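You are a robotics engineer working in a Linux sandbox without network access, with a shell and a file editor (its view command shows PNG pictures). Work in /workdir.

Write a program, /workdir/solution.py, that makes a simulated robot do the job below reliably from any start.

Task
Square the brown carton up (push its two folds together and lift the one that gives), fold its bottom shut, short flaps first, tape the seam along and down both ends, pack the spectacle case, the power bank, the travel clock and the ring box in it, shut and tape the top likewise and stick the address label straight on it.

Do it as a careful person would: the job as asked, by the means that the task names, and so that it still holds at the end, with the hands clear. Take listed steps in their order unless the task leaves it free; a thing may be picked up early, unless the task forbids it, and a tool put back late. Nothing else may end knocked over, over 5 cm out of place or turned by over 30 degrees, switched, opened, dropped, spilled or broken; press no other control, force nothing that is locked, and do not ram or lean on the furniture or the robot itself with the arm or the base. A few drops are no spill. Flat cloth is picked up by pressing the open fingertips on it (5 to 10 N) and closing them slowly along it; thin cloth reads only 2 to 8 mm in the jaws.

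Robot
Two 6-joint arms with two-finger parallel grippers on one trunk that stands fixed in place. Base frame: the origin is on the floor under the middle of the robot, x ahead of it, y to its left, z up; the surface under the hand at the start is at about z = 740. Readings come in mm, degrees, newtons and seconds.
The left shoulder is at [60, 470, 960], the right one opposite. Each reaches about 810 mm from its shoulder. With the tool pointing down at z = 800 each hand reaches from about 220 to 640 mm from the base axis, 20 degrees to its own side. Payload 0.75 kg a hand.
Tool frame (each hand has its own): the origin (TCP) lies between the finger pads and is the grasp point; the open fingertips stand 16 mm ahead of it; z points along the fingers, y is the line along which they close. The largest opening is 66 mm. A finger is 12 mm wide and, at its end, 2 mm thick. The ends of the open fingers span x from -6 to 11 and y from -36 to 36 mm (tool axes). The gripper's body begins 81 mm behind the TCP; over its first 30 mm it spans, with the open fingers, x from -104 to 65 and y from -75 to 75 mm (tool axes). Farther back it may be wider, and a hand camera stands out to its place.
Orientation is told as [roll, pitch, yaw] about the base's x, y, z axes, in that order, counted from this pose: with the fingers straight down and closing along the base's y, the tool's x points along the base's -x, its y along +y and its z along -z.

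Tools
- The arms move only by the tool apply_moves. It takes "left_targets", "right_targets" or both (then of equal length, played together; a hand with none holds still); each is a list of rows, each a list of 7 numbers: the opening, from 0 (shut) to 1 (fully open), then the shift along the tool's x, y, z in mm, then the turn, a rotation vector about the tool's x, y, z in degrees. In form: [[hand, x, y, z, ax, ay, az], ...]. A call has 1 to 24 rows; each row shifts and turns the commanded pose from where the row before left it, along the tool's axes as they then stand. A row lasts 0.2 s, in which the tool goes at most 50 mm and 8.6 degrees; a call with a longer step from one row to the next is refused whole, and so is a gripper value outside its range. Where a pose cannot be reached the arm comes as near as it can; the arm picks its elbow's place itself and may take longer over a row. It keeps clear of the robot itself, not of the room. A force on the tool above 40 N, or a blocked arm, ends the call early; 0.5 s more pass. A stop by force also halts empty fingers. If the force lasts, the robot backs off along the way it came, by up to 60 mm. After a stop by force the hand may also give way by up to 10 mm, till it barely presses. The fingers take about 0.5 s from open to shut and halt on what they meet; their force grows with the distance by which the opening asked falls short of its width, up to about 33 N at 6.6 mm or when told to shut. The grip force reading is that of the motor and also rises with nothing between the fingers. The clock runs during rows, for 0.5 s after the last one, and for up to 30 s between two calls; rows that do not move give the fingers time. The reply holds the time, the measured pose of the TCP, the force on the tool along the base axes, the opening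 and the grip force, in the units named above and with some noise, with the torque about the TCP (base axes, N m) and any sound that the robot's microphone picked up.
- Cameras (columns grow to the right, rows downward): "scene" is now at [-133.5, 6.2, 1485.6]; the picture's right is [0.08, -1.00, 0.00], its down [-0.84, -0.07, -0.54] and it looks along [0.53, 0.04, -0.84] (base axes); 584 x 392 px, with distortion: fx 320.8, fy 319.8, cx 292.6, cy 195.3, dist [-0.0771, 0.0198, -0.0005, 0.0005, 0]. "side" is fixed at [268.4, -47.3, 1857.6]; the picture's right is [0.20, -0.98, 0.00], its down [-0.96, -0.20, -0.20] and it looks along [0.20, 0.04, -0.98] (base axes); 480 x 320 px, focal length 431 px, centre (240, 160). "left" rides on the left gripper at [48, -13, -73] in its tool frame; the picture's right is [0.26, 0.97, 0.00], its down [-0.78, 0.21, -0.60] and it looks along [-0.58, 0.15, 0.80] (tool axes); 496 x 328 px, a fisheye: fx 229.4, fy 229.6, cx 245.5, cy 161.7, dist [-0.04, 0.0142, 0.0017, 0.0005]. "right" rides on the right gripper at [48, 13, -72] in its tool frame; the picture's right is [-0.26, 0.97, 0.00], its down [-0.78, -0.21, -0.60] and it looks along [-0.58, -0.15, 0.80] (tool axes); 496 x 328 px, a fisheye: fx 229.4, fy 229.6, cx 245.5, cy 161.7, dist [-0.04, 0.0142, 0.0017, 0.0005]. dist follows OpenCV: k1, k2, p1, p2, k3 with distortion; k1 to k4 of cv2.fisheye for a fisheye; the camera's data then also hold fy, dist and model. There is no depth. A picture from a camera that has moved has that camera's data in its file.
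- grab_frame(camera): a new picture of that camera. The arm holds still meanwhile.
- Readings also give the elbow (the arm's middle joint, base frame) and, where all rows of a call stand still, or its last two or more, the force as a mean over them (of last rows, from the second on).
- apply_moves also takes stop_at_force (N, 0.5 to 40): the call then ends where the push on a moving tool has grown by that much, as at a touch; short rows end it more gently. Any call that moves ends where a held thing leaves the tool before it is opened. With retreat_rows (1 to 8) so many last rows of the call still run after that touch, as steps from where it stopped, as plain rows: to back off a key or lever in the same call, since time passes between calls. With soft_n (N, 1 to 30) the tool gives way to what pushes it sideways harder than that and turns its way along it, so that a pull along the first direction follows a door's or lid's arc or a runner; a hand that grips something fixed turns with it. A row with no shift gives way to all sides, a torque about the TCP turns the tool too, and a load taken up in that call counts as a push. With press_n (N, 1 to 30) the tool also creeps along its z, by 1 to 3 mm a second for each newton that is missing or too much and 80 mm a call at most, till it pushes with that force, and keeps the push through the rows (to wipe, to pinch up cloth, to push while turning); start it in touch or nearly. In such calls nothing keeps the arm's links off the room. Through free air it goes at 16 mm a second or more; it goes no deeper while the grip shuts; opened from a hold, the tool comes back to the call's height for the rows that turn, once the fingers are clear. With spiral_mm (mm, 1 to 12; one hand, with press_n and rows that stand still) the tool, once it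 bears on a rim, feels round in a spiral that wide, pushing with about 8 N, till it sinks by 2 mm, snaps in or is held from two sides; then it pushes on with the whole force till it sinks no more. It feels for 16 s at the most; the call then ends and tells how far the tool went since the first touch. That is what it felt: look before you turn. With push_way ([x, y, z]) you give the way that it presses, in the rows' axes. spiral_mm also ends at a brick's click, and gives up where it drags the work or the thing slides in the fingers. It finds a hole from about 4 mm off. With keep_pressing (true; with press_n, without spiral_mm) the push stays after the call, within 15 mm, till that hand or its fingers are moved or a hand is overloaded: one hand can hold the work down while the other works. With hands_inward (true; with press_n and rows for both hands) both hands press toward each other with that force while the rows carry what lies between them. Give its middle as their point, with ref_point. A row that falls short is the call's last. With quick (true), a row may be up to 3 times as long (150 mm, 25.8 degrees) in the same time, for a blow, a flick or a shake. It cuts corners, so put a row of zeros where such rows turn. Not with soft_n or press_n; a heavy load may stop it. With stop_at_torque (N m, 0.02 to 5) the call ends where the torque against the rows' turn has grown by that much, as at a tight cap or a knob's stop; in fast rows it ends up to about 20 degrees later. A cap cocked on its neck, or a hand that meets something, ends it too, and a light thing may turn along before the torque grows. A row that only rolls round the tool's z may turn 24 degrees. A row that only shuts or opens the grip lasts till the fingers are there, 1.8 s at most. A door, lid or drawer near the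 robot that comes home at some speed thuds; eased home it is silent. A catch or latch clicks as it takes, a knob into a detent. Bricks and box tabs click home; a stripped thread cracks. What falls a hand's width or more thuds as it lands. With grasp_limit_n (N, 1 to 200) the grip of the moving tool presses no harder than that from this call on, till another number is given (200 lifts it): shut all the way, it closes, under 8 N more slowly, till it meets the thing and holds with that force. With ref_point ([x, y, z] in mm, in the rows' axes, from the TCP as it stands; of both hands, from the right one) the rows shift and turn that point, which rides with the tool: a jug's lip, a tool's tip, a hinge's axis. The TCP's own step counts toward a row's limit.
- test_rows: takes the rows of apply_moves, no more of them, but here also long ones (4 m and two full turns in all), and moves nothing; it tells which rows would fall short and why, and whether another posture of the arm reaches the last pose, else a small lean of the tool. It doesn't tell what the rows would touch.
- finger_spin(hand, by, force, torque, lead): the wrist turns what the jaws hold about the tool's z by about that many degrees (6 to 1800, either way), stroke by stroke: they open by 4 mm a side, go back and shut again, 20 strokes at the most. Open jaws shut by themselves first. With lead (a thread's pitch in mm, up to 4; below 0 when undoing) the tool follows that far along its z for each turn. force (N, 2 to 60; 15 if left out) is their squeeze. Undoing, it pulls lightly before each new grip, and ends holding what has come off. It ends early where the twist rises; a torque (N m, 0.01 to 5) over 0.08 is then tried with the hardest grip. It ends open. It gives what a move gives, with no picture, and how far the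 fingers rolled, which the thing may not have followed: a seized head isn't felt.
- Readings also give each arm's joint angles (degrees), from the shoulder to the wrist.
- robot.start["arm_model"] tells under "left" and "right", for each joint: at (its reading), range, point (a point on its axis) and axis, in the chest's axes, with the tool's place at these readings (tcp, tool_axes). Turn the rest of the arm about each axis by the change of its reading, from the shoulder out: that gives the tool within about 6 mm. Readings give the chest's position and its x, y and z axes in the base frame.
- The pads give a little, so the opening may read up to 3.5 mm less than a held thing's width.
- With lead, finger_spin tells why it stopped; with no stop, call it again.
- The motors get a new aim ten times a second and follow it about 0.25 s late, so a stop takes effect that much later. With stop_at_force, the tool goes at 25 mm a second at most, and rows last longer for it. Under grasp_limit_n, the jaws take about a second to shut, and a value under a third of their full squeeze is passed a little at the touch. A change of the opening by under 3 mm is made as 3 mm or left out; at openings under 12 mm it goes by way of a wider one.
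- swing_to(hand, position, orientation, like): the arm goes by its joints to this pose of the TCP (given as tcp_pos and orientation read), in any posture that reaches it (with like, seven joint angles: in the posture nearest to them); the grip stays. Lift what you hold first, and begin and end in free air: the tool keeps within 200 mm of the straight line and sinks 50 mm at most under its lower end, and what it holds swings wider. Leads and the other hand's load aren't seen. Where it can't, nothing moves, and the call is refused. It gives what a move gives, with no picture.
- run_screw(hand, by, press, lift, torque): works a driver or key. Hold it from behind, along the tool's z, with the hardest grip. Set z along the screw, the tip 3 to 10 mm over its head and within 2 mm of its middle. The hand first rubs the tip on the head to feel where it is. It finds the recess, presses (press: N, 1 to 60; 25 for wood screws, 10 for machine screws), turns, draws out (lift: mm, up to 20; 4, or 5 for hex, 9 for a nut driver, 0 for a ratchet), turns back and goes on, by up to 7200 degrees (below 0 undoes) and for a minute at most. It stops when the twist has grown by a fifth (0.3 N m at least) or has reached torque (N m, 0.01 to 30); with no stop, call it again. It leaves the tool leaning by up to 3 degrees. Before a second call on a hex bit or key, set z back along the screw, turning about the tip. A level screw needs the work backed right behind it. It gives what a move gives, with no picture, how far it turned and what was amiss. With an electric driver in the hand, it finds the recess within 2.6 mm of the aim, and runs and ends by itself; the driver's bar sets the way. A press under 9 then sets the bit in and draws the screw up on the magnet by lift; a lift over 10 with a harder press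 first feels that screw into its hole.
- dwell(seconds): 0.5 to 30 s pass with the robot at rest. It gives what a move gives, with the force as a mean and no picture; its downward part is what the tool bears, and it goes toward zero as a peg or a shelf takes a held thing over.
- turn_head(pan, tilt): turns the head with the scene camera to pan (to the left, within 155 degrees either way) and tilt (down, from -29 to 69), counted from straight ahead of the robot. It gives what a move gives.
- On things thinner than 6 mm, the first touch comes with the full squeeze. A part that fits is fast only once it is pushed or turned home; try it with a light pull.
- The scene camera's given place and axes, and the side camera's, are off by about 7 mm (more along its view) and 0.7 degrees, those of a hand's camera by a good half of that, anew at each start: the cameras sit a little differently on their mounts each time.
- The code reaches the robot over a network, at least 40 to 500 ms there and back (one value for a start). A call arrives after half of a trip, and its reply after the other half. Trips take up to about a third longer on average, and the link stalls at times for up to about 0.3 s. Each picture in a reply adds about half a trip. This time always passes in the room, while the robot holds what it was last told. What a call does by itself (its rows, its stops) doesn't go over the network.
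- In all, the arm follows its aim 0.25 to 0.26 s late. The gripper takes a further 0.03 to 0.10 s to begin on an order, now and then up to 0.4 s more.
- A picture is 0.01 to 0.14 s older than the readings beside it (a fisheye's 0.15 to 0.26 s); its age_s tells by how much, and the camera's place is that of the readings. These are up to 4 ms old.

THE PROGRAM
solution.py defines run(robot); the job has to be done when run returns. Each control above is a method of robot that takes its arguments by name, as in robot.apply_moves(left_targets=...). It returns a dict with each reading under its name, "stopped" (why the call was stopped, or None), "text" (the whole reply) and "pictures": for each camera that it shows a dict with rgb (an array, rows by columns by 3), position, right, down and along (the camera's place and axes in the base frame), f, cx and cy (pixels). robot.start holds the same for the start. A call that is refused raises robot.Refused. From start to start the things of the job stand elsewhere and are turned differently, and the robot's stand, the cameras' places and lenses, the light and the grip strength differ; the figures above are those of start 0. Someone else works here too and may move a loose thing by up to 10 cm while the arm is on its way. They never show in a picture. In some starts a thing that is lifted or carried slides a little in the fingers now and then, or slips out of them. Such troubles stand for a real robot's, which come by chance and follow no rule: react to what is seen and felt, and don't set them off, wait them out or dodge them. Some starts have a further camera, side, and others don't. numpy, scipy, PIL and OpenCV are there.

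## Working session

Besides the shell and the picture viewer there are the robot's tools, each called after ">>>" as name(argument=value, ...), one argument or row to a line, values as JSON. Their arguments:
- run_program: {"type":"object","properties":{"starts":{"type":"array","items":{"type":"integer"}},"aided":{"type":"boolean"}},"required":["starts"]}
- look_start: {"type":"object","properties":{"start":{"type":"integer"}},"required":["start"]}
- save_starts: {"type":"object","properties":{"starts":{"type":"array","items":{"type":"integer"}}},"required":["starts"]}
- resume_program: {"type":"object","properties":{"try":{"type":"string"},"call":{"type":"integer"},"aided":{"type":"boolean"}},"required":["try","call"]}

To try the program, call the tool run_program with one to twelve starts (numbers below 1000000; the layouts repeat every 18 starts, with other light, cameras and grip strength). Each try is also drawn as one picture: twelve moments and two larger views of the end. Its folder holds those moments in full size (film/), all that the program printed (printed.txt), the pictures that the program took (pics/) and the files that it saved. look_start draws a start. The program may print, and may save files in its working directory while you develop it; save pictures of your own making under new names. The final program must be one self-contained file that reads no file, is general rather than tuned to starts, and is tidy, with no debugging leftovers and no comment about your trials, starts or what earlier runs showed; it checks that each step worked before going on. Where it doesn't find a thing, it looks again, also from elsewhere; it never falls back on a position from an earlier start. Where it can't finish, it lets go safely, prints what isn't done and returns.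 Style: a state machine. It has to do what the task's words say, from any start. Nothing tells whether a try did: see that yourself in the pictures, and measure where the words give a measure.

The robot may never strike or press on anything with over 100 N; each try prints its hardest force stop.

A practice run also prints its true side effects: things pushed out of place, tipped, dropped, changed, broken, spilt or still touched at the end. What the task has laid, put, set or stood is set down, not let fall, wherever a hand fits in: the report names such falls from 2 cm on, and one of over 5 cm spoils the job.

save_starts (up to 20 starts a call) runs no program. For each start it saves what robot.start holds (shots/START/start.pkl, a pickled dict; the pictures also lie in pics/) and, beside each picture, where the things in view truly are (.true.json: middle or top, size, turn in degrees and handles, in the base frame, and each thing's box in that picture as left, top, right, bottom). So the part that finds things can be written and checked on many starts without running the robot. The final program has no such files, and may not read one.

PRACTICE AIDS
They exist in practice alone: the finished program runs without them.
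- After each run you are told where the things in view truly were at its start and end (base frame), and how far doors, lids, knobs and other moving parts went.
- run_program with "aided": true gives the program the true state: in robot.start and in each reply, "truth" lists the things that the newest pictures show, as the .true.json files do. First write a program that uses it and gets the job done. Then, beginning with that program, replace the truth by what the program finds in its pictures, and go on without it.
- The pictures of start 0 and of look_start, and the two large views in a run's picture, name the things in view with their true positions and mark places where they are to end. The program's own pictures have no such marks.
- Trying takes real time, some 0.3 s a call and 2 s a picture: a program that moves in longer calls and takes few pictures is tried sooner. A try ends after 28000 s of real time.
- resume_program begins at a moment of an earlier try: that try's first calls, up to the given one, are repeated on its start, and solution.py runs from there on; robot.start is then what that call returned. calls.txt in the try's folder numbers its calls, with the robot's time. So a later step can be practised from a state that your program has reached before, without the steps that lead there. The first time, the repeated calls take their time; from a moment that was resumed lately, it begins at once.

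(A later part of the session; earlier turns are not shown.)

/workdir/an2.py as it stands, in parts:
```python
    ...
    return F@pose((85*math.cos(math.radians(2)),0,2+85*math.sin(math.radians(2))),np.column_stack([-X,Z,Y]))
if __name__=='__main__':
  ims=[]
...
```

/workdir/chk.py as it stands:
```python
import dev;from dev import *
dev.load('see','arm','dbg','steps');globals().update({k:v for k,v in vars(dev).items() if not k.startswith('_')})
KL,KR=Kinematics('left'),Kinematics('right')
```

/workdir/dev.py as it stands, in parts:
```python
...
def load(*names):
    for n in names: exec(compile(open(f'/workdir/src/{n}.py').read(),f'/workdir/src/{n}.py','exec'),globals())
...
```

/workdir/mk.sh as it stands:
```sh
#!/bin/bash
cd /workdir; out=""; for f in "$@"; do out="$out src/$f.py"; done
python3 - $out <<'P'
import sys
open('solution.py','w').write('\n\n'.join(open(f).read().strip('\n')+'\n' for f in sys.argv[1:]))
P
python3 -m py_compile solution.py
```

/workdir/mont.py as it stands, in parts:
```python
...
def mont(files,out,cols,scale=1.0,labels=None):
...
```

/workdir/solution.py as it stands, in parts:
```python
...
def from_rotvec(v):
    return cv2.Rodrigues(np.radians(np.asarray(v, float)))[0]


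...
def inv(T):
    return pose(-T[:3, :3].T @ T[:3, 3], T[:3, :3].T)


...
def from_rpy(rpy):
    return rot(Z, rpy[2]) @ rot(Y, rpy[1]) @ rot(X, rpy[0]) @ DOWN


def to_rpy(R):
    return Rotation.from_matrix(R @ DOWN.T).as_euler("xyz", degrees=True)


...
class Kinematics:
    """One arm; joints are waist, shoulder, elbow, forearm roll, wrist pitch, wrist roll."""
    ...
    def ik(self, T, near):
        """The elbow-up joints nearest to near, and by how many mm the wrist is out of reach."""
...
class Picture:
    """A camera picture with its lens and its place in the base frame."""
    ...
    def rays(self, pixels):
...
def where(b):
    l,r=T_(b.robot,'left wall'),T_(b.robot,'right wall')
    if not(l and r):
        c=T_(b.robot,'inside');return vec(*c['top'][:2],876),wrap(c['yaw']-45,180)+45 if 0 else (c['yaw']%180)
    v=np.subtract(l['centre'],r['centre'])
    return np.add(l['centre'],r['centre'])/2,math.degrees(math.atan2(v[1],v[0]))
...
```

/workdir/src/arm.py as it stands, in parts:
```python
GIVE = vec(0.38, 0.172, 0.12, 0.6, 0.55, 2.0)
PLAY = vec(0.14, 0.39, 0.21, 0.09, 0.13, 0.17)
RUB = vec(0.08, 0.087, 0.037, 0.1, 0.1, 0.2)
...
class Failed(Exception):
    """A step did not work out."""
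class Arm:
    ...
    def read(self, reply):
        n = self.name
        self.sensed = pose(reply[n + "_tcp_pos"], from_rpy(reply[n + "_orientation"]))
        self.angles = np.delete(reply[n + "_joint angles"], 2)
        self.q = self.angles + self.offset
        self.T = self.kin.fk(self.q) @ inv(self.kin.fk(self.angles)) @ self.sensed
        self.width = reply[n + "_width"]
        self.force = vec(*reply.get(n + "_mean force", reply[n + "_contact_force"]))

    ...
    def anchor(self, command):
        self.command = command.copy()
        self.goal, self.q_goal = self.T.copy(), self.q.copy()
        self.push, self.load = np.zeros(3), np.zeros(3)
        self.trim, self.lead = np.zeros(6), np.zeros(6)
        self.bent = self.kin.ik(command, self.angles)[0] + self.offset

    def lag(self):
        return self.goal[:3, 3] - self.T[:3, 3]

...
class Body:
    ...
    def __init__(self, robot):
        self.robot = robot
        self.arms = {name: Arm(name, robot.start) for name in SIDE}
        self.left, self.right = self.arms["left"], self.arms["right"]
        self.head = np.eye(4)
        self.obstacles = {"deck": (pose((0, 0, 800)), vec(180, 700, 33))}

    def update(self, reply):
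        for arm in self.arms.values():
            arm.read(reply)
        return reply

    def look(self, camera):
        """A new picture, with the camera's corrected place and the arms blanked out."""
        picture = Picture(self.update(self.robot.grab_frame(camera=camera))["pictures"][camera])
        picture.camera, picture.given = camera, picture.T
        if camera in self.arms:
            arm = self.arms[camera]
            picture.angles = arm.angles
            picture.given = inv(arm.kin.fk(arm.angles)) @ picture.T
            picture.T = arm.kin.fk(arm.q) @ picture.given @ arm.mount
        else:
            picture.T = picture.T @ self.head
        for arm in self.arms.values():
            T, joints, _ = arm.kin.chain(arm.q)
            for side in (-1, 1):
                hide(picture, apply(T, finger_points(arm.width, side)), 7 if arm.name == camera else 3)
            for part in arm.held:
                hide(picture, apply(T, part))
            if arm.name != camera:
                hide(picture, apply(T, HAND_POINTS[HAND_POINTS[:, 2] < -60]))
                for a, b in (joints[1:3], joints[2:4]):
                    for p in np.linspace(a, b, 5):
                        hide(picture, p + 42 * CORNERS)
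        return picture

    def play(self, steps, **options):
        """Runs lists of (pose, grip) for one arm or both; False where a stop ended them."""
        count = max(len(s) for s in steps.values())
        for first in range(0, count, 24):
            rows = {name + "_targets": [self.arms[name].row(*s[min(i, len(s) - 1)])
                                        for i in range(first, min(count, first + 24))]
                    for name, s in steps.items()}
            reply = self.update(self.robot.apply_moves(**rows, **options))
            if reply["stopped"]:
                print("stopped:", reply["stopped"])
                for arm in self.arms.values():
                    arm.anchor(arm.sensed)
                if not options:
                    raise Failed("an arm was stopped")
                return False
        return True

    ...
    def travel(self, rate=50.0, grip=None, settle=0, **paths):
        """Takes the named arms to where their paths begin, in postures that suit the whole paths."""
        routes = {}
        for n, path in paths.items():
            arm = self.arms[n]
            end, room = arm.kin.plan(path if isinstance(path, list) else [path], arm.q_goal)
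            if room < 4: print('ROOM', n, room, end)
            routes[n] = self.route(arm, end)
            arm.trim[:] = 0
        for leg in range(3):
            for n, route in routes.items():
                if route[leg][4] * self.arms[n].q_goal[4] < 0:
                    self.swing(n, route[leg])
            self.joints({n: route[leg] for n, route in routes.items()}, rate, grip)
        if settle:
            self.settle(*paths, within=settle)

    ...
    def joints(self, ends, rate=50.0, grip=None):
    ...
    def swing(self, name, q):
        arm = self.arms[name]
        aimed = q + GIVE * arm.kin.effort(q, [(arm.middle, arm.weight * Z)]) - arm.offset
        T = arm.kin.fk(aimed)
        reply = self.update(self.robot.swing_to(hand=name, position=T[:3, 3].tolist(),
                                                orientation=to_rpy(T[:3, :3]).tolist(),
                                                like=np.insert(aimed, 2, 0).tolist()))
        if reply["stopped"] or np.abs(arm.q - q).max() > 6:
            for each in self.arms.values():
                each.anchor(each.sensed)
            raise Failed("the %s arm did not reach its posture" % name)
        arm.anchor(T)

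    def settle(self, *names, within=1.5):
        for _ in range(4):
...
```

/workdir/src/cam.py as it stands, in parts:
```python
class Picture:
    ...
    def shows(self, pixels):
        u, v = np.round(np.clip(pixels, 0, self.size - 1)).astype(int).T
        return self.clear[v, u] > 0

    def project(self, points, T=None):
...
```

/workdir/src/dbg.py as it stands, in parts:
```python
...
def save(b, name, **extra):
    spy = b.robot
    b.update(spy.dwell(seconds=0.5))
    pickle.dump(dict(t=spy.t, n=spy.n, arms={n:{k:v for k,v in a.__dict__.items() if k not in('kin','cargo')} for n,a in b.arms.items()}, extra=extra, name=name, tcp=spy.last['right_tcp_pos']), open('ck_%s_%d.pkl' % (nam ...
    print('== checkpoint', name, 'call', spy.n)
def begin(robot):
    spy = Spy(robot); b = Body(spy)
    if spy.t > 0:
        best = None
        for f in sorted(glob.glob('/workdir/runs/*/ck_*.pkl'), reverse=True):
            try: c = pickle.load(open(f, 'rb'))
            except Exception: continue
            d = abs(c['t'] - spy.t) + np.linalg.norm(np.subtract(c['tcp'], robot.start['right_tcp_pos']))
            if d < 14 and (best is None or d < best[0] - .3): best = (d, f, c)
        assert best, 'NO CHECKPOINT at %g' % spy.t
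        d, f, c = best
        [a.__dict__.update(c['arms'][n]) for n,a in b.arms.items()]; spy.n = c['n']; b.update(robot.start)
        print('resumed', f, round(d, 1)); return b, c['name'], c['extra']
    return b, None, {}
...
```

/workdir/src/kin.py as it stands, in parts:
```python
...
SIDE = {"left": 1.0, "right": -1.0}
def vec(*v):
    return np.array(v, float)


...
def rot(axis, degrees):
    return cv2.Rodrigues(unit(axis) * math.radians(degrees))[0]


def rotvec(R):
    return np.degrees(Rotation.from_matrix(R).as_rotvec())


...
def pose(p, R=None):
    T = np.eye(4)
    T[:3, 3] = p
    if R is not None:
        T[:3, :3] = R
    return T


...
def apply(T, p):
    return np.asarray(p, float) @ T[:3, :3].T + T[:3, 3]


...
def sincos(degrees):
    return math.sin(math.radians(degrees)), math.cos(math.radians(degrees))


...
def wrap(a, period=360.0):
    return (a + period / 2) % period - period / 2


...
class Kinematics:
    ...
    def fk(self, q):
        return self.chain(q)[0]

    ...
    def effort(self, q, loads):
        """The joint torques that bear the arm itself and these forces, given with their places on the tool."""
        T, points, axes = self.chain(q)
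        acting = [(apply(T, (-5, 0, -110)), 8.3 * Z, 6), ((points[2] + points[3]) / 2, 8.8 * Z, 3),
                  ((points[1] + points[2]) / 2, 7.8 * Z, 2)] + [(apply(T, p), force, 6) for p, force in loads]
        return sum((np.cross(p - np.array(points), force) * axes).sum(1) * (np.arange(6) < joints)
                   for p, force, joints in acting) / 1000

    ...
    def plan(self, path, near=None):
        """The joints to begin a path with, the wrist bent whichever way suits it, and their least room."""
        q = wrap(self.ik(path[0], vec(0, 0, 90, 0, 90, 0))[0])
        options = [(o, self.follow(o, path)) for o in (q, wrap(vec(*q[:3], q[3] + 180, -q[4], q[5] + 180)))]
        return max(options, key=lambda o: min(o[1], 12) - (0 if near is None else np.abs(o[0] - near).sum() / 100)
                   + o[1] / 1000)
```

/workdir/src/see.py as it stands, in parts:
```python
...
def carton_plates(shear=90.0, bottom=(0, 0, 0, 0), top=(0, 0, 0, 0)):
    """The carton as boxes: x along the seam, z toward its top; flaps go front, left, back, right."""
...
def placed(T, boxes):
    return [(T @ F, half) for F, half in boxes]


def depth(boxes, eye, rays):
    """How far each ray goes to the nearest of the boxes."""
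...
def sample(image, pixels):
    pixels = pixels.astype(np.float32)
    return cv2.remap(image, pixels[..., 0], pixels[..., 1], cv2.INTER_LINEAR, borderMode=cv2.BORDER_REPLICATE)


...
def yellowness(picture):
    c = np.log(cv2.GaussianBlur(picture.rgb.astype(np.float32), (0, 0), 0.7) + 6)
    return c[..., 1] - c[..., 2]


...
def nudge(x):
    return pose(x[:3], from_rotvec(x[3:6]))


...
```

```bash
cd /workdir && cat > src/cal.py <<'E'
TABLE = 740.0
LOOKOUTS = [(93, 16, 114, -84, 60, -117), (84, 46, 67, -54, 105, -15), (78, 43, 54, -21, 88, 78),
            (31, 20, 108, 85, 26, 136), (29, 39, 73, 57, 80, 89), (18, 41, 67, 44, 104, -38)]
REST = vec(-10, -20, 80, 0, 90, 0)
PLAN = np.stack(np.meshgrid(np.arange(150, 900, 3.0), np.arange(-650, 650, 3.0), indexing="ij"), -1)


def from_above(picture, image, z):
    """An image of that picture laid out on the grid PLAN at this height."""
    pixels = picture.project(np.dstack([PLAN, np.full(PLAN.shape[:2], z)]))
    return sample(image, pixels), sample(picture.clear, pixels) > 0.99


def patches(mask):
    """The connected patches of a mask on PLAN, the largest first, each as its points."""
    count, labels = cv2.connectedComponents(cv2.morphologyEx(mask.astype(np.uint8), cv2.MORPH_OPEN, np.ones((3, 3))))
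    return sorted((PLAN[labels == i] for i in range(1, count)), key=len, reverse=True)


def rectangle(points):
    """The middle, length, width and heading of the least rectangle round some points."""
    middle, (a, b), angle = cv2.minAreaRect(points.astype(np.float32))
    return vec(*middle), max(a, b), min(a, b), angle + 90 * (b > a)


def lying(x, y, heading, shear):
    """The frame of the carton as it lies on its front wall; heading is the way its top points."""
    return pose((x, y, TABLE + 4 + 85 * sincos(shear)[0]), rot(Z, heading) @ np.column_stack([Y, Z, X]))


def card_view(body, picture):
    return picture, np.clip((yellowness(picture) - body.card[picture.camera] + 0.19) / 0.16, 0, 1)


def card_level(picture, frame):
    """The yellowness of the flat carton in this picture."""
    pixels = picture.project(apply(frame, [(x, 6, z) for x in range(-150, 151, 30) for z in range(-90, 91, 30)]))
    return sample(yellowness(picture), pixels[None])[0][picture.shows(pixels)]


def find_flat(body):
    """Where the flat carton lies, as x, y and heading, and the picture that shows it."""
    picture = body.look("scene")
    yellow, shown = from_above(picture, yellowness(picture), TABLE + 8)
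    wood = np.median(yellow[shown & (np.abs(PLAN - (500, 0)) < (220, 500)).all(2)])
    for points in patches(shown & (yellow > wood + 0.1) & (yellow < wood + 0.4))[:3]:
        middle, length, width, angle = rectangle(points)
        if abs(length - 410) < 50 and abs(width - 272) < 50:
            start = vec(*middle, wrap(angle - 90, 180))
            body.card["scene"] = np.median(card_level(picture, lying(*start, 2)))
            fit = Fit(lambda x: (placed(lying(*x, 2), carton_plates(2)), None), [card_view(body, picture)],
                      start, (20, 20, 5))
            if fit.share > 0.6:
                return fit.x, picture
    raise Failed("the flat carton is not in sight")


def calibrate(body):
    """Finds the joints' offsets and the cameras' true places from views of the flat carton."""
    start, scene = find_flat(body)
    pictures = [scene]
    for name in SIDE:
        own = []
        for q in LOOKOUTS:
            body.travel(**{name: vec(*q)})
            body.robot.dwell(seconds=0.5)
            own.append(body.look(name))
        body.travel(**{name: REST})
        body.card[name] = np.percentile(np.concatenate([card_level(p, lying(*start, 2)) for p in own]), 55)
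        pictures += own
    if np.abs(find_flat(body)[0] - start).max() > 2:
        raise Failed("the carton was moved meanwhile")
    plates, first = carton_plates(2), {"left": 9, "right": 21}

    def model(x):
        cameras = [scene.given @ nudge(x[3:9])]
        for p in pictures[1:]:
            own = x[first[p.camera]:]
            cameras.append(body.arms[p.camera].kin.fk(p.angles + own[:6]) @ p.given @ nudge(own[6:12]))
        return placed(lying(*x[:3], 2), plates), cameras

    spread = [20, 20, 3, 7, 7, 10, 0.7, 0.7, 0.7] + 2 * [1, 0.6, 0.6, 2, 2, 2.5, 4, 4, 5, 0.4, 0.4, 0.4]
    fit = Fit(model, [card_view(body, p) for p in pictures], np.r_[start, np.zeros(30)], spread,
              (32, 32, 20, 12, 6, 3, 3))
    print('cal', fit.share, fit.agreed, np.median(np.abs(fit.errors)), fit.x[:3], fit.x[3:9], '\n', fit.x[9:21], '\n', fit.x[21:])
    if fit.share < 0.6:
        raise Failed("the views of the carton do not agree")
    body.head = nudge(fit.x[3:9])
    for name, arm in body.arms.items():
        arm.adjust(fit.x[first[name]:][:6], nudge(fit.x[first[name]:][6:12]))
    return fit.x[:3]
E
python3 - <<'E'
s=open('/workdir/src/arm.py').read()
s=s.replace('''    def lag(self):''','''    def adjust(self, offset, mount):
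        change = offset - self.offset
        self.offset, self.mount = offset, mount
        self.q, self.q_goal, self.bent = self.q + change, self.q_goal + change, self.bent + change
        self.T, self.goal = self.kin.fk(self.q), self.kin.fk(self.q_goal)

    def lag(self):''')
s=s.replace("        self.head = np.eye(4)\n","        self.head, self.card = np.eye(4), {}\n")
s=s.replace('''            end, room = arm.kin.plan(path if isinstance(path, list) else [path], arm.q_goal)
''','''            path = path if isinstance(path, list) else [path]
            end, room = (path[0], 90) if path[0].ndim == 1 else arm.kin.plan(path, arm.q_goal)
''')
s=s.replace('''        arm.anchor(T)
''','''        arm.anchor(T)
        arm.goal, arm.q_goal = arm.kin.fk(q), q.copy()
''')
open('/workdir/src/arm.py','w').write(s)
s=open('/workdir/src/dbg.py').read()
s=s.replace("if k not in('kin','cargo')} for n,a in b.arms.items()},","if k not in('kin',)} for n,a in b.arms.items()}, body={k:v for k,v in b.__dict__.items() if k not in('robot','arms','left','right')},")
s=s.replace("spy.n = c['n'];","b.__dict__.update(c['body']); spy.n = c['n'];")
s+='''
def true_flat(truth):
    t={t['name'][13:]:t for t in truth if t['name'].startswith('brown')}
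    yaw=t['inside']['yaw'];return np.r_[vec(*t['inside']['top'][:2])+rot(Z,yaw+90)[:2,:2]@vec(45,-85),yaw+90]
'''
open('/workdir/src/dbg.py','w').write(s)
E
rm -f runs/*/ck_*.pkl
cat > src/e26.py <<'E'
def run(robot):
    b,ck,ex=begin(robot);L,R=b.left,b.right
    np.set_printoptions(precision=2)
    b.obstacles['table']=(pose((500,0,770)),vec(500,700,60))
    b.robot.turn_head(pan=0,tilt=50)
    b.joints({n:REST for n in SIDE})
    for n in SIDE: b.swing(n,REST)
    x=calibrate(b);print('err',x-true_flat(robot.start['truth']))
    save(b,'cal',flat=x)
E
sed -i "s/dev.load('see','arm','dbg','steps')/dev.load('see','arm','cal','dbg','steps')/" chk.py
./mk.sh kin cam see arm cal dbg e26
```

```text
(no output)
```

>>> run_program(
  starts=[10,16,2],
  aided=true,
)

```text
start 10: the program crashed; ended at 9 s after 5 calls; force stops 0; side effects: none; picture: runs/055_start10/film.png
truly, at the start (base frame, mm): brown carton middle [445.0, 45.0, 742.0], turned -90.0 degrees; spectacle case middle [487.0, 369.0, 757.0], turned -67.0 degrees; brown carton inside top [400.0, 45.0, 828.0], turned -90.0 degrees; power bank middle [599.0, 281.0, 751.0], turned -61.0 degrees; travel clock middle [296.0, 381.0, 753.0], turned -83.0 degrees; ring box middle [384.0, 406.0, 757.0], turned -53.0 degrees; address label middle [605.0, -410.0, 815.0], turned -90.0 degrees; brown carton front bottom flap middle [351.0, 45.0, 742.0], turned to 0.0 degrees (shut 90.0, open 0.0); brown carton back bottom flap middle [351.0, -125.0, 752.0], turned to 0.0 degrees (shut 90.0, open 0.0); brown carton left bottom flap middle [355.0, 80.0, 749.0], turned to 0.0 degrees (shut 90.0, open 0.0); brown carton left wall middle [445.0, 80.0, 749.0], turned to 2.0 degrees (shut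 90.0, open 0.0); brown carton back wall middle [445.0, -125.0, 752.0], turned to 178.0 degrees (shut 90.0, open 0.0); brown carton front top flap middle [539.0, 45.0, 742.0], turned to 0.0 degrees (shut 90.0, open 0.0); brown carton left top flap middle [535.0, 80.0, 749.0], turned to 0.0 degrees (shut 90.0, open 0.0); brown carton back top flap middle [539.0, -125.0, 752.0], turned to 0.0 degrees (shut 90.0, open 0.0); red tape gun middle [411.0, -396.0, 769.0], turned 45.0 degrees
truly, at the end (base frame, mm): brown carton middle [445.0, 45.0, 742.0], turned -90.0 degrees; spectacle case middle [487.0, 369.0, 757.0], turned -67.0 degrees; brown carton inside top [400.0, 45.0, 828.0], turned -90.0 degrees; power bank middle [599.0, 281.0, 751.0], turned -61.0 degrees; travel clock middle [296.0, 381.0, 753.0], turned -83.0 degrees; ring box middle [384.0, 406.0, 757.0], turned -53.0 degrees; address label middle [605.0, -410.0, 815.0], turned -90.0 degrees
truly, parts that move: brown carton front bottom flap turns from 90 (shut) to 0 (open) degrees: 0 at the start, 0 to 0 on the way, 0 at the end; brown carton back bottom flap turns from 90 (shut) to 0 (open) degrees: 0 at the start, 0 to 0 on the way, 0 at the end; brown carton left bottom flap turns from 90 (shut) to 0 (open) degrees: 0 at the start, 0 to 0 on the way, 0 at the end; brown carton left wall turns from 90 (shut) to 0 (open) degrees: 2 at the start, 2 to 2 on the way, 2 at the end; brown carton back wall turns from 90 (shut) to 0 (open) degrees: 178 at the start, 178 to 178 on the way, 178 at the end; brown carton front top flap turns from 90 (shut) to 0 (open) degrees: 0 at the start, 0 to 0 on the way, 0 at the end; brown carton left top flap turns from 90 (shut) to 0 (open) degrees: 0 at the start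, 0 to 0 on the way, 0 at the end; brown carton back top flap turns from 90 (shut) to 0 (open) degrees: 0 at the start, 0 to 0 on the way, 0 at the end
Traceback (most recent call last):
  File "solution.py", line 849, in run
    x=calibrate(b);print('err',x-true_flat(robot.start['truth']))
  File "solution.py", line 719, in calibrate
    start, scene = find_flat(body)
                   ~~~~~~~~~^^^^^^
  File "solution.py", line 702, in find_flat
    picture = body.look("scene")
  File "solution.py", line 497, in look
    picture = Picture(self.update(self.robot.grab_frame(camera=camera))["pictures"][camera])
                      ~~~~~~~~~~~^^^^^^^^^^^^^^^^^^^^^^^^^^^^^^^^^^^^^^
  File "solution.py", line 492, in update
    arm.read(reply)
    ~~~~~~~~^^^^^^^
  File "solution.py", line 430, in read
    self.sensed = pose(reply[n + "_tcp_pos"], from_rpy(reply[n + "_orientation"]))
                       ~~~~~^^^^^^^^^^^^^^^^
KeyError: 'left_tcp_pos'

start 16: the program crashed; ended at 10 s after 5 calls; force stops 0; side effects: none; picture: runs/055_start16/film.png
truly, at the start (base frame, mm): brown carton middle [358.0, 44.0, 742.0], turned -73.0 degrees; spectacle case middle [378.0, 264.0, 757.0], turned -9.0 degrees; brown carton inside top [316.0, 31.0, 828.0], turned -73.0 degrees; power bank middle [550.0, 306.0, 751.0], turned -95.0 degrees; travel clock middle [504.0, 435.0, 753.0], turned 115.0 degrees; ring box middle [411.0, 352.0, 757.0], turned -120.0 degrees; address label middle [659.0, -383.0, 815.0], turned -85.0 degrees; brown carton front bottom flap middle [268.0, 17.0, 742.0], turned to 0.0 degrees (shut 90.0, open 0.0); brown carton left bottom flap middle [262.0, 52.0, 749.0], turned to 0.0 degrees (shut 90.0, open 0.0); brown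 carton left wall middle [348.0, 78.0, 749.0], turned to 2.0 degrees (shut 90.0, open 0.0); brown carton back bottom flap middle [317.0, -146.0, 752.0], turned to 0.0 degrees (shut 90.0, open 0.0); brown carton back wall middle [407.0, -119.0, 752.0], turned to 178.0 degrees (shut 90.0, open 0.0); brown carton left top flap middle [434.0, 104.0, 749.0], turned to 0.0 degrees (shut 90.0, open 0.0); brown carton front top flap middle [448.0, 71.0, 742.0], turned to 0.0 degrees (shut 90.0, open 0.0); brown carton back top flap middle [497.0, -92.0, 752.0], turned to 0.0 degrees (shut 90.0, open 0.0)
truly, at the end (base frame, mm): brown carton middle [358.0, 44.0, 742.0], turned -73.0 degrees; spectacle case middle [378.0, 264.0, 757.0], turned -9.0 degrees; brown carton inside top [316.0, 31.0, 828.0], turned -73.0 degrees; power bank middle [550.0, 306.0, 751.0], turned -95.0 degrees; travel clock middle [504.0, 435.0, 753.0], turned 115.0 degrees; ring box middle [411.0, 352.0, 757.0], turned -120.0 degrees; address label middle [659.0, -383.0, 815.0], turned -85.0 degrees
truly, parts that move: brown carton front bottom flap turns from 90 (shut) to 0 (open) degrees: 0 at the start, 0 to 0 on the way, 0 at the end; brown carton left bottom flap turns from 90 (shut) to 0 (open) degrees: 0 at the start, 0 to 0 on the way, 0 at the end; brown carton left wall turns from 90 (shut) to 0 (open) degrees: 2 at the start, 2 to 2 on the way, 2 at the end; brown carton back bottom flap turns from 90 (shut) to 0 (open) degrees: 0 at the start, 0 to 0 on the way, 0 at the end; brown carton back wall turns from 90 (shut) to 0 (open) degrees: 178 at the start, 178 to 178 on the way, 178 at the end; brown carton left top flap turns from 90 (shut) to 0 (open) degrees: 0 at the start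, 0 to 0 on the way, 0 at the end; brown carton front top flap turns from 90 (shut) to 0 (open) degrees: 0 at the start, 0 to 0 on the way, 0 at the end; brown carton back top flap turns from 90 (shut) to 0 (open) degrees: 0 at the start, 0 to 0 on the way, 0 at the end
Traceback (most recent call last):
  File "solution.py", line 849, in run
    x=calibrate(b);print('err',x-true_flat(robot.start['truth']))
  File "solution.py", line 719, in calibrate
    start, scene = find_flat(body)
                   ~~~~~~~~~^^^^^^
  File "solution.py", line 702, in find_flat
    picture = body.look("scene")
  File "solution.py", line 497, in look
    picture = Picture(self.update(self.robot.grab_frame(camera=camera))["pictures"][camera])
                      ~~~~~~~~~~~^^^^^^^^^^^^^^^^^^^^^^^^^^^^^^^^^^^^^^
  File "solution.py", line 492, in update
    arm.read(reply)
    ~~~~~~~~^^^^^^^
  File "solution.py", line 430, in read
    self.sensed = pose(reply[n + "_tcp_pos"], from_rpy(reply[n + "_orientation"]))
                       ~~~~~^^^^^^^^^^^^^^^^
KeyError: 'left_tcp_pos'

start 2: the program crashed; ended at 9 s after 5 calls; force stops 0; side effects: none; picture: runs/055_start2/film.png
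truly, at the start (base frame, mm): spectacle case middle [355.0, 240.0, 757.0], turned 14.0 degrees; brown carton inside top [424.0, 34.0, 828.0], turned -119.0 degrees; power bank middle [434.0, 351.0, 751.0], turned 99.0 degrees; travel clock middle [560.0, 360.0, 753.0], turned -4.0 degrees; ring box middle [549.0, 258.0, 757.0], turned -47.0 degrees; address label middle [664.0, -377.0, 815.0], turned -115.0 degrees; brown carton back bottom flap middle [298.0, -90.0, 752.0], turned to 0.0 degrees (shut 90.0, open 0.0); brown carton back wall middle [380.0, -136.0, 752.0], turned to 178.0 degrees (shut 90.0, open 0.0); brown carton front bottom flap middle [381.0, 58.0, 742.0], turned to 0.0 degrees (shut 90.0, open 0.0); brown carton left bottom flap middle [402.0, 87.0, 749.0], turned to 0.0 degrees (shut 90.0, open 0.0); brown carton left wall middle [480.0, 43.0, 749.0], turned to 2.0 degrees (shut 90.0, open 0.0); brown carton back top flap middle [462.0, -181.0, 752.0], turned to 0.0 degrees (shut 90.0, open 0.0); brown carton front top flap middle [545.0, -33.0, 742.0], turned to 0.0 degrees (shut 90.0, open 0.0); brown carton left top flap middle [559.0, -1.0, 749.0], turned to 0.0 degrees (shut 90.0, open 0.0)
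truly, at the end (base frame, mm): spectacle case middle [355.0, 240.0, 757.0], turned 14.0 degrees; brown carton inside top [424.0, 34.0, 828.0], turned -119.0 degrees; power bank middle [434.0, 351.0, 751.0], turned 99.0 degrees; travel clock middle [560.0, 360.0, 753.0], turned -4.0 degrees; ring box middle [549.0, 258.0, 757.0], turned -47.0 degrees; address label middle [664.0, -377.0, 815.0], turned -115.0 degrees
truly, parts that move: brown carton back bottom flap turns from 90 (shut) to 0 (open) degrees: 0 at the start, 0 to 0 on the way, 0 at the end; brown carton back wall turns from 90 (shut) to 0 (open) degrees: 178 at the start, 178 to 178 on the way, 178 at the end; brown carton front bottom flap turns from 90 (shut) to 0 (open) degrees: 0 at the start, 0 to 0 on the way, 0 at the end; brown carton left bottom flap turns from 90 (shut) to 0 (open) degrees: 0 at the start, 0 to 0 on the way, 0 at the end; brown carton left wall turns from 90 (shut) to 0 (open) degrees: 2 at the start, 2 to 2 on the way, 2 at the end; brown carton back top flap turns from 90 (shut) to 0 (open) degrees: 0 at the start, 0 to 0 on the way, 0 at the end; brown carton front top flap turns from 90 (shut) to 0 (open) degrees: 0 at the start, 0 to 0 on the way, 0 at the end; brown carton left top flap turns from 90 (shut) to 0 (open) degrees: 0 at the start, 0 to 0 on the way, 0 at the end
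Traceback (most recent call last):
  File "solution.py", line 849, in run
    x=calibrate(b);print('err',x-true_flat(robot.start['truth']))
  File "solution.py", line 719, in calibrate
    start, scene = find_flat(body)
                   ~~~~~~~~~^^^^^^
  File "solution.py", line 702, in find_flat
    picture = body.look("scene")
  File "solution.py", line 497, in look
    picture = Picture(self.update(self.robot.grab_frame(camera=camera))["pictures"][camera])
                      ~~~~~~~~~~~^^^^^^^^^^^^^^^^^^^^^^^^^^^^^^^^^^^^^^
  File "solution.py", line 492, in update
    arm.read(reply)
    ~~~~~~~~^^^^^^^
  File "solution.py", line 430, in read
    self.sensed = pose(reply[n + "_tcp_pos"], from_rpy(reply[n + "_orientation"]))
                       ~~~~~^^^^^^^^^^^^^^^^
KeyError: 'left_tcp_pos'
```

```bash
cd /workdir && python3 - <<'E'
s=open('/workdir/src/arm.py').read()
s=s.replace('''        picture = Picture(self.update(self.robot.grab_frame(camera=camera))["pictures"][camera])
''','''        if camera in self.arms:
            self.wait(0.5)
        picture = Picture(self.robot.grab_frame(camera=camera)["pictures"][camera])
''').replace('''    def look(self, camera):''','''    def wait(self, seconds):
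        self.update(self.robot.dwell(seconds=seconds))

    def look(self, camera):''')
open('/workdir/src/arm.py','w').write(s)
s=open('/workdir/src/cal.py').read()
s=s.replace("            body.robot.dwell(seconds=0.5)\n","")
open('/workdir/src/cal.py','w').write(s)
E
cat > mock.py <<'E'
"""Kinematic stand-in for the robot: python3 mock.py [start]  (runs solution.py, flat-shaded pictures of robot.world)"""
import sys,pickle,numpy as np
G={};exec(compile(open('/workdir/solution.py').read(),'solution.py','exec'),G);globals().update({k:v for k,v in G.items() if not k.startswith('__')})
class Mock:
    class Refused(Exception): pass
    mock=True
    def __init__(s,n):
        s.start=pickle.load(open(f'/workdir/shots/{n}/start.pkl','rb'));s.t=0;s.calls=0
        import json;s.start['truth']=json.load(open(f'/workdir/shots/{n}/pics/000_scene.true.json'))
        if isinstance(s.start['truth'],dict): s.start['truth']=[v for v in s.start['truth'].values() if isinstance(v,list)][0]
        s.K={n:Kinematics(n) for n in SIDE};s.q={n:np.delete(s.start[n+'_joint angles'],2) for n in SIDE};s.cmd={n:s.K[n].fk(s.q[n]) for n in SIDE};s.qc=dict(s.q);s.w={n:66. for n in SIDE}
        s.M={n:inv(s.cmd[n])@Picture(s.start['pictures'][n]).T for n in SIDE};s.scene=Picture(s.start['pictures']['scene']).T
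        s.world=placed(lying(*true_flat(s.start['truth']),2),carton_plates(2));s.least={}
    def reply(s):
        r=dict(t=s.t,stopped=None,text='',pictures={});s.calls+=1
        for n in SIDE:
            T=s.K[n].fk(s.q[n]);r.update({n+'_tcp_pos':T[:3,3],n+'_orientation':to_rpy(T[:3,:3]),n+'_joint angles':np.insert(s.q[n],2,0),n+'_width':s.w[n],n+'_contact_force':[0,0,0],n+'_grip_force':0})
        return r
    def goto(s,n,near):
        q=s.K[n].ik(s.cmd[n],near)[0];tau=s.K[n].effort(q,[]);band=PLAY+RUB*abs(tau);rest=q-GIVE*tau;s.qc[n]=q;s.q[n]=np.clip(s.q[n],rest-band,rest+band)
    def apply_moves(s,**a):
        for n in SIDE:
            rows=a.get(n+'_targets',[]);assert len(rows)<=24
            for r in rows:
                assert 0<=r[0]<=1 and np.linalg.norm(r[1:4])<=50 and np.linalg.norm(r[4:])<=8.6
                s.cmd[n]=s.cmd[n]@pose(r[1:4],from_rotvec(r[4:]));s.goto(n,s.qc[n]);s.w[n]=max(66*r[0],getattr(s,'held',2.5))
        s.t+=.2*max(len(a.get(n+'_targets',[])) for n in SIDE)+.5;return s.reply()
    def swing_to(s,hand,position,orientation,like):
        s.cmd[hand]=pose(position,from_rpy(orientation));s.goto(hand,np.delete(like,2));s.t+=3;return s.reply()
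    def dwell(s,seconds): assert .5<=seconds<=30;s.t+=seconds;return s.reply()
    def turn_head(s,pan,tilt):
        s.scene=pose((-125,0,1490),rot(Z,pan)@rot(Y,tilt)@np.column_stack([-Y,-Z,X]));return s.reply()
    def grab_frame(s,camera):
        d=dict(s.start['pictures'][camera]);T=s.scene if camera=='scene' else s.K[camera].fk(s.q[camera])@s.M[camera]
        d.update(position=T[:3,3],right=T[:3,0],down=T[:3,1],along=T[:3,2]);P=Picture(d)
        v,u=np.indices(P.clear.shape);hit=np.isfinite(depth(s.world,T[:3,3],P.rays(np.c_[u.ravel(),v.ravel()]))).reshape(u.shape)
        d['rgb']=cv2.GaussianBlur(np.where(hit[...,None],(160,130,85),(85,66,56)).astype('uint8'),(0,0),.8);s.calls+=1
        return dict(pictures={camera:d},text='')
if __name__=='__main__':
    import os;os.makedirs('/tmp/mk',exist_ok=True);os.chdir('/tmp/mk')
    m=Mock(int(sys.argv[1]) if sys.argv[1:] else 10);G['run'](m);print('mock done t=%.0f calls=%d'%(m.t,m.calls))
E
./mk.sh kin cam see arm cal dbg e26; time python3 mock.py 2
```

```text
cal 0.9963503649635036 1092 0.06191882048981455 [422.28 -62.23 -29.01] [ 0.36  0.55  0.25  0.04 -0.01 -0.  ] 
 [-0.    0.01 -0.02 -0.01  0.01 -0.01 -0.09  0.02  0.07  0.    0.01  0.01] 
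 [-0.01 -0.01  0.01 -0.   -0.01 -0.01  0.    0.05  0.04  0.01 -0.   -0.  ]
err [ 0.13 -0.08 -0.01]
== checkpoint cal call 51
mock done t=100 calls=51
real	0m9.476s
user	0m10.226s
sys	0m1.611s
```

>>> run_program(
  starts=[10,16],
  aided=true,
)

```text
start 10: the program ran to its end; ended at 114 s after 51 calls; force stops 0; side effects: none; picture: runs/056_start10/film.png
truly, at the start (base frame, mm): brown carton middle [445.0, 45.0, 742.0], turned -90.0 degrees; spectacle case middle [487.0, 369.0, 757.0], turned -67.0 degrees; brown carton inside top [400.0, 45.0, 828.0], turned -90.0 degrees; power bank middle [599.0, 281.0, 751.0], turned -61.0 degrees; travel clock middle [296.0, 381.0, 753.0], turned -83.0 degrees; ring box middle [384.0, 406.0, 757.0], turned -53.0 degrees; address label middle [605.0, -410.0, 815.0], turned -90.0 degrees; brown carton front bottom flap middle [351.0, 45.0, 742.0], turned to 0.0 degrees (shut 90.0, open 0.0); brown carton back bottom flap middle [351.0, -125.0, 752.0], turned to 0.0 degrees (shut 90.0, open 0.0); brown carton left bottom flap middle [355.0, 80.0, 749.0], turned to 0.0 degrees (shut 90.0, open 0.0); brown carton left wall middle [445.0, 80.0, 749.0], turned to 2.0 degrees (shut 90.0, open 0.0); brown carton back wall middle [445.0, -125.0, 752.0], turned to 178.0 degrees (shut 90.0, open 0.0); brown carton front top flap middle [539.0, 45.0, 742.0], turned to 0.0 degrees (shut 90.0, open 0.0); brown carton left top flap middle [535.0, 80.0, 749.0], turned to 0.0 degrees (shut 90.0, open 0.0); brown carton back top flap middle [539.0, -125.0, 752.0], turned to 0.0 degrees (shut 90.0, open 0.0); red tape gun middle [411.0, -396.0, 769.0], turned 45.0 degrees
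truly, at the end (base frame, mm): brown carton middle [445.0, 45.0, 742.0], turned -90.0 degrees; spectacle case middle [487.0, 369.0, 757.0], turned -67.0 degrees; brown carton inside top [400.0, 45.0, 828.0], turned -90.0 degrees; power bank middle [599.0, 281.0, 751.0], turned -61.0 degrees; travel clock middle [296.0, 381.0, 753.0], turned -83.0 degrees; ring box middle [384.0, 406.0, 757.0], turned -53.0 degrees; address label middle [605.0, -410.0, 815.0], turned -90.0 degrees
truly, parts that move: brown carton front bottom flap turns from 90 (shut) to 0 (open) degrees: 0 at the start, 0 to 0 on the way, 0 at the end; brown carton back bottom flap turns from 90 (shut) to 0 (open) degrees: 0 at the start, 0 to 0 on the way, 0 at the end; brown carton left bottom flap turns from 90 (shut) to 0 (open) degrees: 0 at the start, 0 to 0 on the way, 0 at the end; brown carton left wall turns from 90 (shut) to 0 (open) degrees: 2 at the start, 2 to 2 on the way, 2 at the end; brown carton back wall turns from 90 (shut) to 0 (open) degrees: 178 at the start, 178 to 178 on the way, 178 at the end; brown carton front top flap turns from 90 (shut) to 0 (open) degrees: 0 at the start, 0 to 0 on the way, 0 at the end; brown carton left top flap turns from 90 (shut) to 0 (open) degrees: 0 at the start, 0 to 0 on the way, 0 at the end; brown carton back top flap turns from 90 (shut) to 0 (open) degrees: 0 at the start, 0 to 0 on the way, 0 at the end
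cal 0.9138543516873889 1029 0.28176102912726664 [442.3  -37.16   0.33] [  1.14   4.89 -13.72   0.22  -0.05  -0.51] 
 [-1.19  0.08  0.2   1.91  2.25 -3.57 -3.35  0.84 -0.04 -0.    0.15  0.23] 
 [ 0.26  0.2   0.02  0.77 -0.4   1.04  3.53  2.81 -8.66 -0.21 -0.33 -0.24]
err [-2.7   2.84  0.33]
== checkpoint cal call 51

start 16: the program ran to its end; ended at 130 s after 51 calls; force stops 0; side effects: none; picture: runs/056_start16/film.png
truly, at the start (base frame, mm): brown carton middle [358.0, 44.0, 742.0], turned -73.0 degrees; spectacle case middle [378.0, 264.0, 757.0], turned -9.0 degrees; brown carton inside top [316.0, 31.0, 828.0], turned -73.0 degrees; power bank middle [550.0, 306.0, 751.0], turned -95.0 degrees; travel clock middle [504.0, 435.0, 753.0], turned 115.0 degrees; ring box middle [411.0, 352.0, 757.0], turned -120.0 degrees; address label middle [659.0, -383.0, 815.0], turned -85.0 degrees; brown carton front bottom flap middle [268.0, 17.0, 742.0], turned to 0.0 degrees (shut 90.0, open 0.0); brown carton left bottom flap middle [262.0, 52.0, 749.0], turned to 0.0 degrees (shut 90.0, open 0.0); brown carton left wall middle [348.0, 78.0, 749.0], turned to 2.0 degrees (shut 90.0, open 0.0); brown carton back bottom flap middle [317.0, -146.0, 752.0], turned to 0.0 degrees (shut 90.0, open 0.0); brown carton back wall middle [407.0, -119.0, 752.0], turned to 178.0 degrees (shut 90.0, open 0.0); brown carton left top flap middle [434.0, 104.0, 749.0], turned to 0.0 degrees (shut 90.0, open 0.0); brown carton front top flap middle [448.0, 71.0, 742.0], turned to 0.0 degrees (shut 90.0, open 0.0); brown carton back top flap middle [497.0, -92.0, 752.0], turned to 0.0 degrees (shut 90.0, open 0.0)
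truly, at the end (base frame, mm): brown carton middle [358.0, 44.0, 742.0], turned -73.0 degrees; spectacle case middle [378.0, 264.0, 757.0], turned -9.0 degrees; brown carton inside top [316.0, 31.0, 828.0], turned -73.0 degrees; power bank middle [550.0, 306.0, 751.0], turned -95.0 degrees; travel clock middle [504.0, 435.0, 753.0], turned 115.0 degrees; ring box middle [411.0, 352.0, 757.0], turned -120.0 degrees; address label middle [659.0, -383.0, 815.0], turned -85.0 degrees
truly, parts that move: brown carton front bottom flap turns from 90 (shut) to 0 (open) degrees: 0 at the start, 0 to 0 on the way, 0 at the end; brown carton left bottom flap turns from 90 (shut) to 0 (open) degrees: 0 at the start, 0 to 0 on the way, 0 at the end; brown carton left wall turns from 90 (shut) to 0 (open) degrees: 2 at the start, 2 to 2 on the way, 2 at the end; brown carton back bottom flap turns from 90 (shut) to 0 (open) degrees: 0 at the start, 0 to 0 on the way, 0 at the end; brown carton back wall turns from 90 (shut) to 0 (open) degrees: 178 at the start, 178 to 178 on the way, 178 at the end; brown carton left top flap turns from 90 (shut) to 0 (open) degrees: 0 at the start, 0 to 0 on the way, 0 at the end; brown carton front top flap turns from 90 (shut) to 0 (open) degrees: 0 at the start, 0 to 0 on the way, 0 at the end; brown carton back top flap turns from 90 (shut) to 0 (open) degrees: 0 at the start, 0 to 0 on the way, 0 at the end
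cal 0.9205933682373473 1055 0.271156820383179 [382.68 -41.24  16.1 ] [ 1.58  3.53  2.66 -0.12  0.1   0.77] 
 [ 0.86  0.15 -0.02 -0.99 -1.66 -1.79  0.78 -2.5  -4.75 -0.53 -0.26 -0.15] 
 [ 0.01 -0.09  0.61 -2.17  0.36 -0.24  5.96 -1.53  2.85 -0.11 -0.18 -0.19]
err [-1.2  -4.11 -0.9 ]
== checkpoint cal call 51
```

```bash
cd /workdir && cat > an5.py <<'E'
from chk import *
np.set_printoptions(precision=2)
def load(run):
    D=pickle.load(open(f'runs/{run}/fit.pkl','rb'));x0=true_flat(D['truth']);F=lying(*x0,2);out=[]
    for d in D['log'][1::2]:
        K=KL if d['arm']=='left' else KR
        d['P']=Picture(d['pic']);d['qq']=K.ik(d['T'],d['q'])[0];d['M']=inv(K.fk(d['qq']))@d['fit']['T0'];d['g']=-K.effort(d['qq'],[]);d['K']=K
        k=abs(d['fit']['e'])<.6
        for x in('W','px','n'): d[x]=d['fit'][x][k]
        d['L']=apply(inv(F),d['W']);out.append(d)
    return x0,out
GR=dict(off=[1,.6,.6,2,2,2.5],mount=[4,4,5,.4,.4,.4],bias=[.5],f=[.01],c=[3,3],k=[.02],base=[3,3,3,.5,.5,1e-3],flex=[1e-3,.1,.1,.5,.5,1],tool=[3,3,1e-3,.5,.5,1e-3],ecc=[.3]*12)
def solve(x0,E,groups):
    sig=np.r_[20,20,3,np.tile(np.concatenate([GR[g] for g in groups]),2)];n=(len(sig)-3)//2
    def un(x,a):
        v=x[3+n*a:];o={g:np.zeros(len(s)) for g,s in GR.items()}
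        for g in groups:o[g]=v[:len(GR[g])];v=v[len(GR[g]):]
        return o
    def res(x):
        F=lying(*(x0+x[:3]),2);out=[];U=[un(x,0),un(x,1)]
        for d in E:
            o=U[d['arm']=='right'];K=d['K'];S=pose(K.shoulder);a=np.radians(d['qq'])
            T=S@nudge(o['base'])@inv(S)@K.fk(d['qq']+o['off']+o['flex']*d['g']+o['ecc'][:6]*np.sin(a)+o['ecc'][6:]*np.cos(a))@d['M']@nudge(o['mount'])
            P=d['P'];u=P.project(apply(F,d['L']),T)-P.centre;u=u*(1+o['f']+o['k']*(u**2).sum(1)[:,None]/230**2)+P.centre+o['c']
            out.append(((u-d['px'])*d['n']).sum(1)+o['bias'])
        return out
    r=least_squares(lambda x:np.r_[np.concatenate(res(x)),x/sig*.7],np.zeros(len(sig)),loss='soft_l1',f_scale=.7,x_scale=sig,max_nfev=12)
    e=res(r.x);print(groups,'rms %.3f'%np.sqrt(np.mean(np.concatenate(e)**2)),'carton',r.x[:3])
    for a in(0,1): print('     ',*[un(r.x,a)[g] for g in groups])
    return e
if __name__=='__main__':
  for run in('054_start10','054_start16'):
    x0,E=load(run)
    for g in([],['bias'],['bias','f','c','k'],['bias','base'],['bias','flex'],['bias','ecc']): solve(x0,E,['off','mount']+g)
E
time python3 an5.py
```

```text
['off', 'mount'] rms 0.567 carton [-1.25  4.36  0.4 ]
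      [-1.46 -0.03  0.32  2.02  2.08 -3.91] [-1.85  1.57  1.43  0.16  0.18  0.23]
      [ 0.17  0.12 -0.08  0.73 -0.44  0.71] [ 4.27  1.69 -6.51 -0.28 -0.56 -0.19]
['off', 'mount', 'bias'] rms 0.535 carton [-0.77  4.86  0.39]
      [-1.51 -0.08  0.29  2.02  2.15 -4.03] [-1.05  1.51 -1.6   0.14  0.12  0.2 ] [0.93]
      [ 0.16 -0.03 -0.03  0.75 -0.45  0.67] [ 4.25  1.4  -7.53 -0.31 -0.56 -0.17] [0.66]
['off', 'mount', 'bias', 'f', 'c', 'k'] rms 0.519 carton [-0.93  5.26  0.35]
      [-1.52 -0.06  0.31  2.02  2.17 -3.65] [ 0.14  1.76 -1.11 -0.09  0.56  0.56] [0.99] [-0.] [3.04 0.92] [-0.]
      [ 0.18 -0.05 -0.    0.76 -0.47  0.62] [ 4.62  1.36 -4.79 -0.54 -0.24 -0.07] [0.14] [0.] [1.54 0.89] [-0.01]
['off', 'mount', 'bias', 'base'] rms 0.425 carton [-2.5   2.99  0.39]
      [-1.11  0.55 -0.    2.04  2.09 -3.66] [-1.83  0.42 -0.83 -0.02  0.06  0.16] [0.77] [ 0.62  3.52 -1.66 -0.51 -0.23  0.  ]
      [ 0.08 -0.18 -0.01  0.67 -0.46  0.7 ] [ 3.99  2.15 -6.69 -0.21 -0.49 -0.3 ] [0.51] [-0.56 -3.64 -0.41  0.4   0.53  0.  ]
['off', 'mount', 'bias', 'flex'] rms 0.498 carton [-0.32  6.53  0.55]
      [-1.64  0.08  0.28  2.05  2.18 -4.02] [-1.06  1.81 -3.16  0.02  0.13  0.23] [0.78] [ 0.    0.02 -0.02 -0.29 -0.36 -0.1 ]
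      [ 0.24  0.39  0.1   0.73 -0.43  0.81] [ 3.99  1.3  -7.18 -0.36 -0.47 -0.33] [0.6] [ 0.   -0.03 -0.12 -0.2   0.05 -0.19]
['off', 'mount', 'bias', 'ecc'] rms 0.474 carton [-0.57  6.25  0.47]
      [-1.18  0.35  0.14  2.02  2.13 -4.13] [-0.22  1.14 -4.04 -0.07  0.08  0.18] [0.75] [-0.59  0.12 -0.21  0.01  0.15  0.06 -0.07  0.   -0.11  0.13 -0.07 -0.05]
      [ 0.21 -0.18  0.19  0.72 -0.37  0.84] [ 3.68  1.26 -5.3  -0.26 -0.43 -0.31] [0.41] [ 0.06  0.06 -0.15 -0.02 -0.18 -0.01 -0.04 -0.06 -0.13  0.04 -0.04  0.01]
['off', 'mount'] rms 0.550 carton [-0.74 -2.78 -1.09]
      [ 0.83  0.25  0.04 -0.99 -1.63 -1.69] [ 0.27  1.76 -4.21  0.02 -0.18 -0.07]
      [ 0.05 -0.16  0.65 -2.06  0.26  0.  ] [ 6.56 -3.87  3.85 -0.31 -0.15 -0.21]
['off', 'mount', 'bias'] rms 0.512 carton [-0.77 -3.48 -1.16]
      [ 0.88  0.13  0.05 -0.99 -1.64 -1.76] [ 0.41  1.5  -5.26  0.   -0.18 -0.09] [0.61]
      [ 0.01 -0.06  0.66 -2.06  0.26  0.  ] [ 6.38 -3.47  4.75 -0.28 -0.12 -0.18] [-0.52]
['off', 'mount', 'bias', 'f', 'c', 'k'] rms 0.503 carton [-1.08 -3.44 -1.12]
      [ 0.89  0.13  0.08 -0.97 -1.64 -1.77] [ 0.48  1.43 -3.59  0.11 -0.27 -0.14] [0.45] [-0.] [-0.32 -0.47] [-0.01]
      [ 0.04 -0.02  0.62 -2.05  0.29 -0.32] [ 7.29 -4.2   5.4   0.21  0.31  0.09] [-0.68] [0.] [ 2.77 -2.35] [-0.01]
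['off', 'mount', 'bias', 'base'] rms 0.474 carton [ 1.02 -3.14 -1.12]
      [ 0.88  0.73 -0.12 -0.93 -1.64 -1.67] [-0.11  1.4  -6.27 -0.04 -0.14 -0.07] [0.76] [-0.49 -0.26 -0.93 -0.14 -0.74 -0.  ]
      [-0.04 -0.23  0.74 -2.08  0.34 -0.12] [ 5.91 -2.97  4.43 -0.23 -0.08 -0.15] [-0.35] [ 0.47  0.33 -3.52  0.14 -0.25 -0.  ]
['off', 'mount', 'bias', 'flex'] rms 0.502 carton [-0.21 -3.83 -1.18]
      [ 0.86  0.25  0.07 -0.99 -1.64 -1.79] [ 0.37  1.6  -5.78 -0.05 -0.17 -0.07] [0.71] [-0.    0.   -0.04 -0.26 -0.14 -0.55]
      [-0.04 -0.13  0.63 -2.08  0.26 -0.03] [ 6.06 -3.52  5.17 -0.25 -0.07 -0.14] [-0.55] [-0.   -0.    0.02  0.03  0.16 -0.26]
['off', 'mount', 'bias', 'ecc'] rms 0.459 carton [ 0.64 -2.75 -1.1 ]
      [ 0.72 -0.17  0.02 -1.02 -1.62 -2.08] [-0.04  1.5  -5.29  0.   -0.14 -0.03] [0.52] [ 0.03  0.03 -0.01 -0.04 -0.06  0.35  0.04  0.41  0.11  0.03 -0.06  0.26]
      [-0.41 -0.4   0.77 -1.93  0.44 -0.12] [ 5.88 -3.18  4.62 -0.27 -0.08 -0.13] [-0.54] [ 0.08  0.17 -0.31  0.03 -0.29 -0.05  0.5   0.45 -0.03 -0.16 -0.02 -0.1 ]
real	0m25.710s
user	0m37.287s
sys	0m0.255s
```

```bash
cd /workdir && python3 - <<'E'
from chk import *
for i in(0,1,2,3,4,5):
    s=pickle.load(open(f'shots/{i}/start.pkl','rb'))
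    for n in SIDE:
        T=pose(s[n+'_tcp_pos'],from_rpy(s[n+'_orientation']));P=Picture(s['pictures'][n]);M=inv(T)@P.T
        print(i,n,M[:3,3].round(1),rotvec(M[:3,:3]).round(1),P.size,P.focal[0],s[n+'_width'])
ims=[]
for run in('056_start10','056_start16'):
  for n in SIDE:
    fs=sorted(glob.glob(f'runs/{run}/pics/*_{n}.png'));fs=[f for f in fs if not f.endswith('000_'+n+'.png')]
    A=np.array([cv2.imread(f) for f in fs]).max(0)
    ims.append(cv2.resize((255*(A[70:230,130:380]/255.)**.6).astype('uint8'),None,fx=3,fy=3,interpolation=cv2.INTER_CUBIC))
mont(ims,'v/m.png',2,1)
E
```

```text
0 left [ 48.3 -13.1 -71.7] [-31.2 -24.   72.4] [496. 328.] 229.4 66.1
0 right [ 48.6  12.7 -72.3] [-25.8 -33.4 100.8] [496. 328.] 229.4 66.1
1 left [ 48.6 -13.4 -71.8] [-31.1 -24.   72.5] [496. 328.] 229.4 66.0
1 right [ 48.5  12.9 -72.6] [-25.6 -33.4 100.8] [496. 328.] 229.4 66.0
2 left [ 48.5 -12.4 -72. ] [-31.1 -24.   72.4] [496. 328.] 229.4 66.1
2 right [ 48.   12.7 -72.6] [-25.6 -33.4 100.8] [496. 328.] 229.4 66.1
3 left [ 47.4 -12.9 -71.4] [-31.2 -24.   72.5] [496. 328.] 229.4 65.9
3 right [ 48.3  12.8 -72.5] [-25.7 -33.3 100.9] [496. 328.] 229.4 65.9
4 left [ 48.  -13.3 -71.9] [-31.2 -23.9  72.4] [496. 328.] 229.4 65.9
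4 right [ 48.7  12.9 -72.5] [-25.7 -33.3 100.7] [496. 328.] 229.4 65.9
5 left [ 47.7 -12.3 -71.7] [-31.1 -23.9  72.4] [496. 328.] 229.4 66.0
5 right [ 48.2  12.4 -72.3] [-25.7 -33.2 100.8] [496. 328.] 229.4 66.0
```

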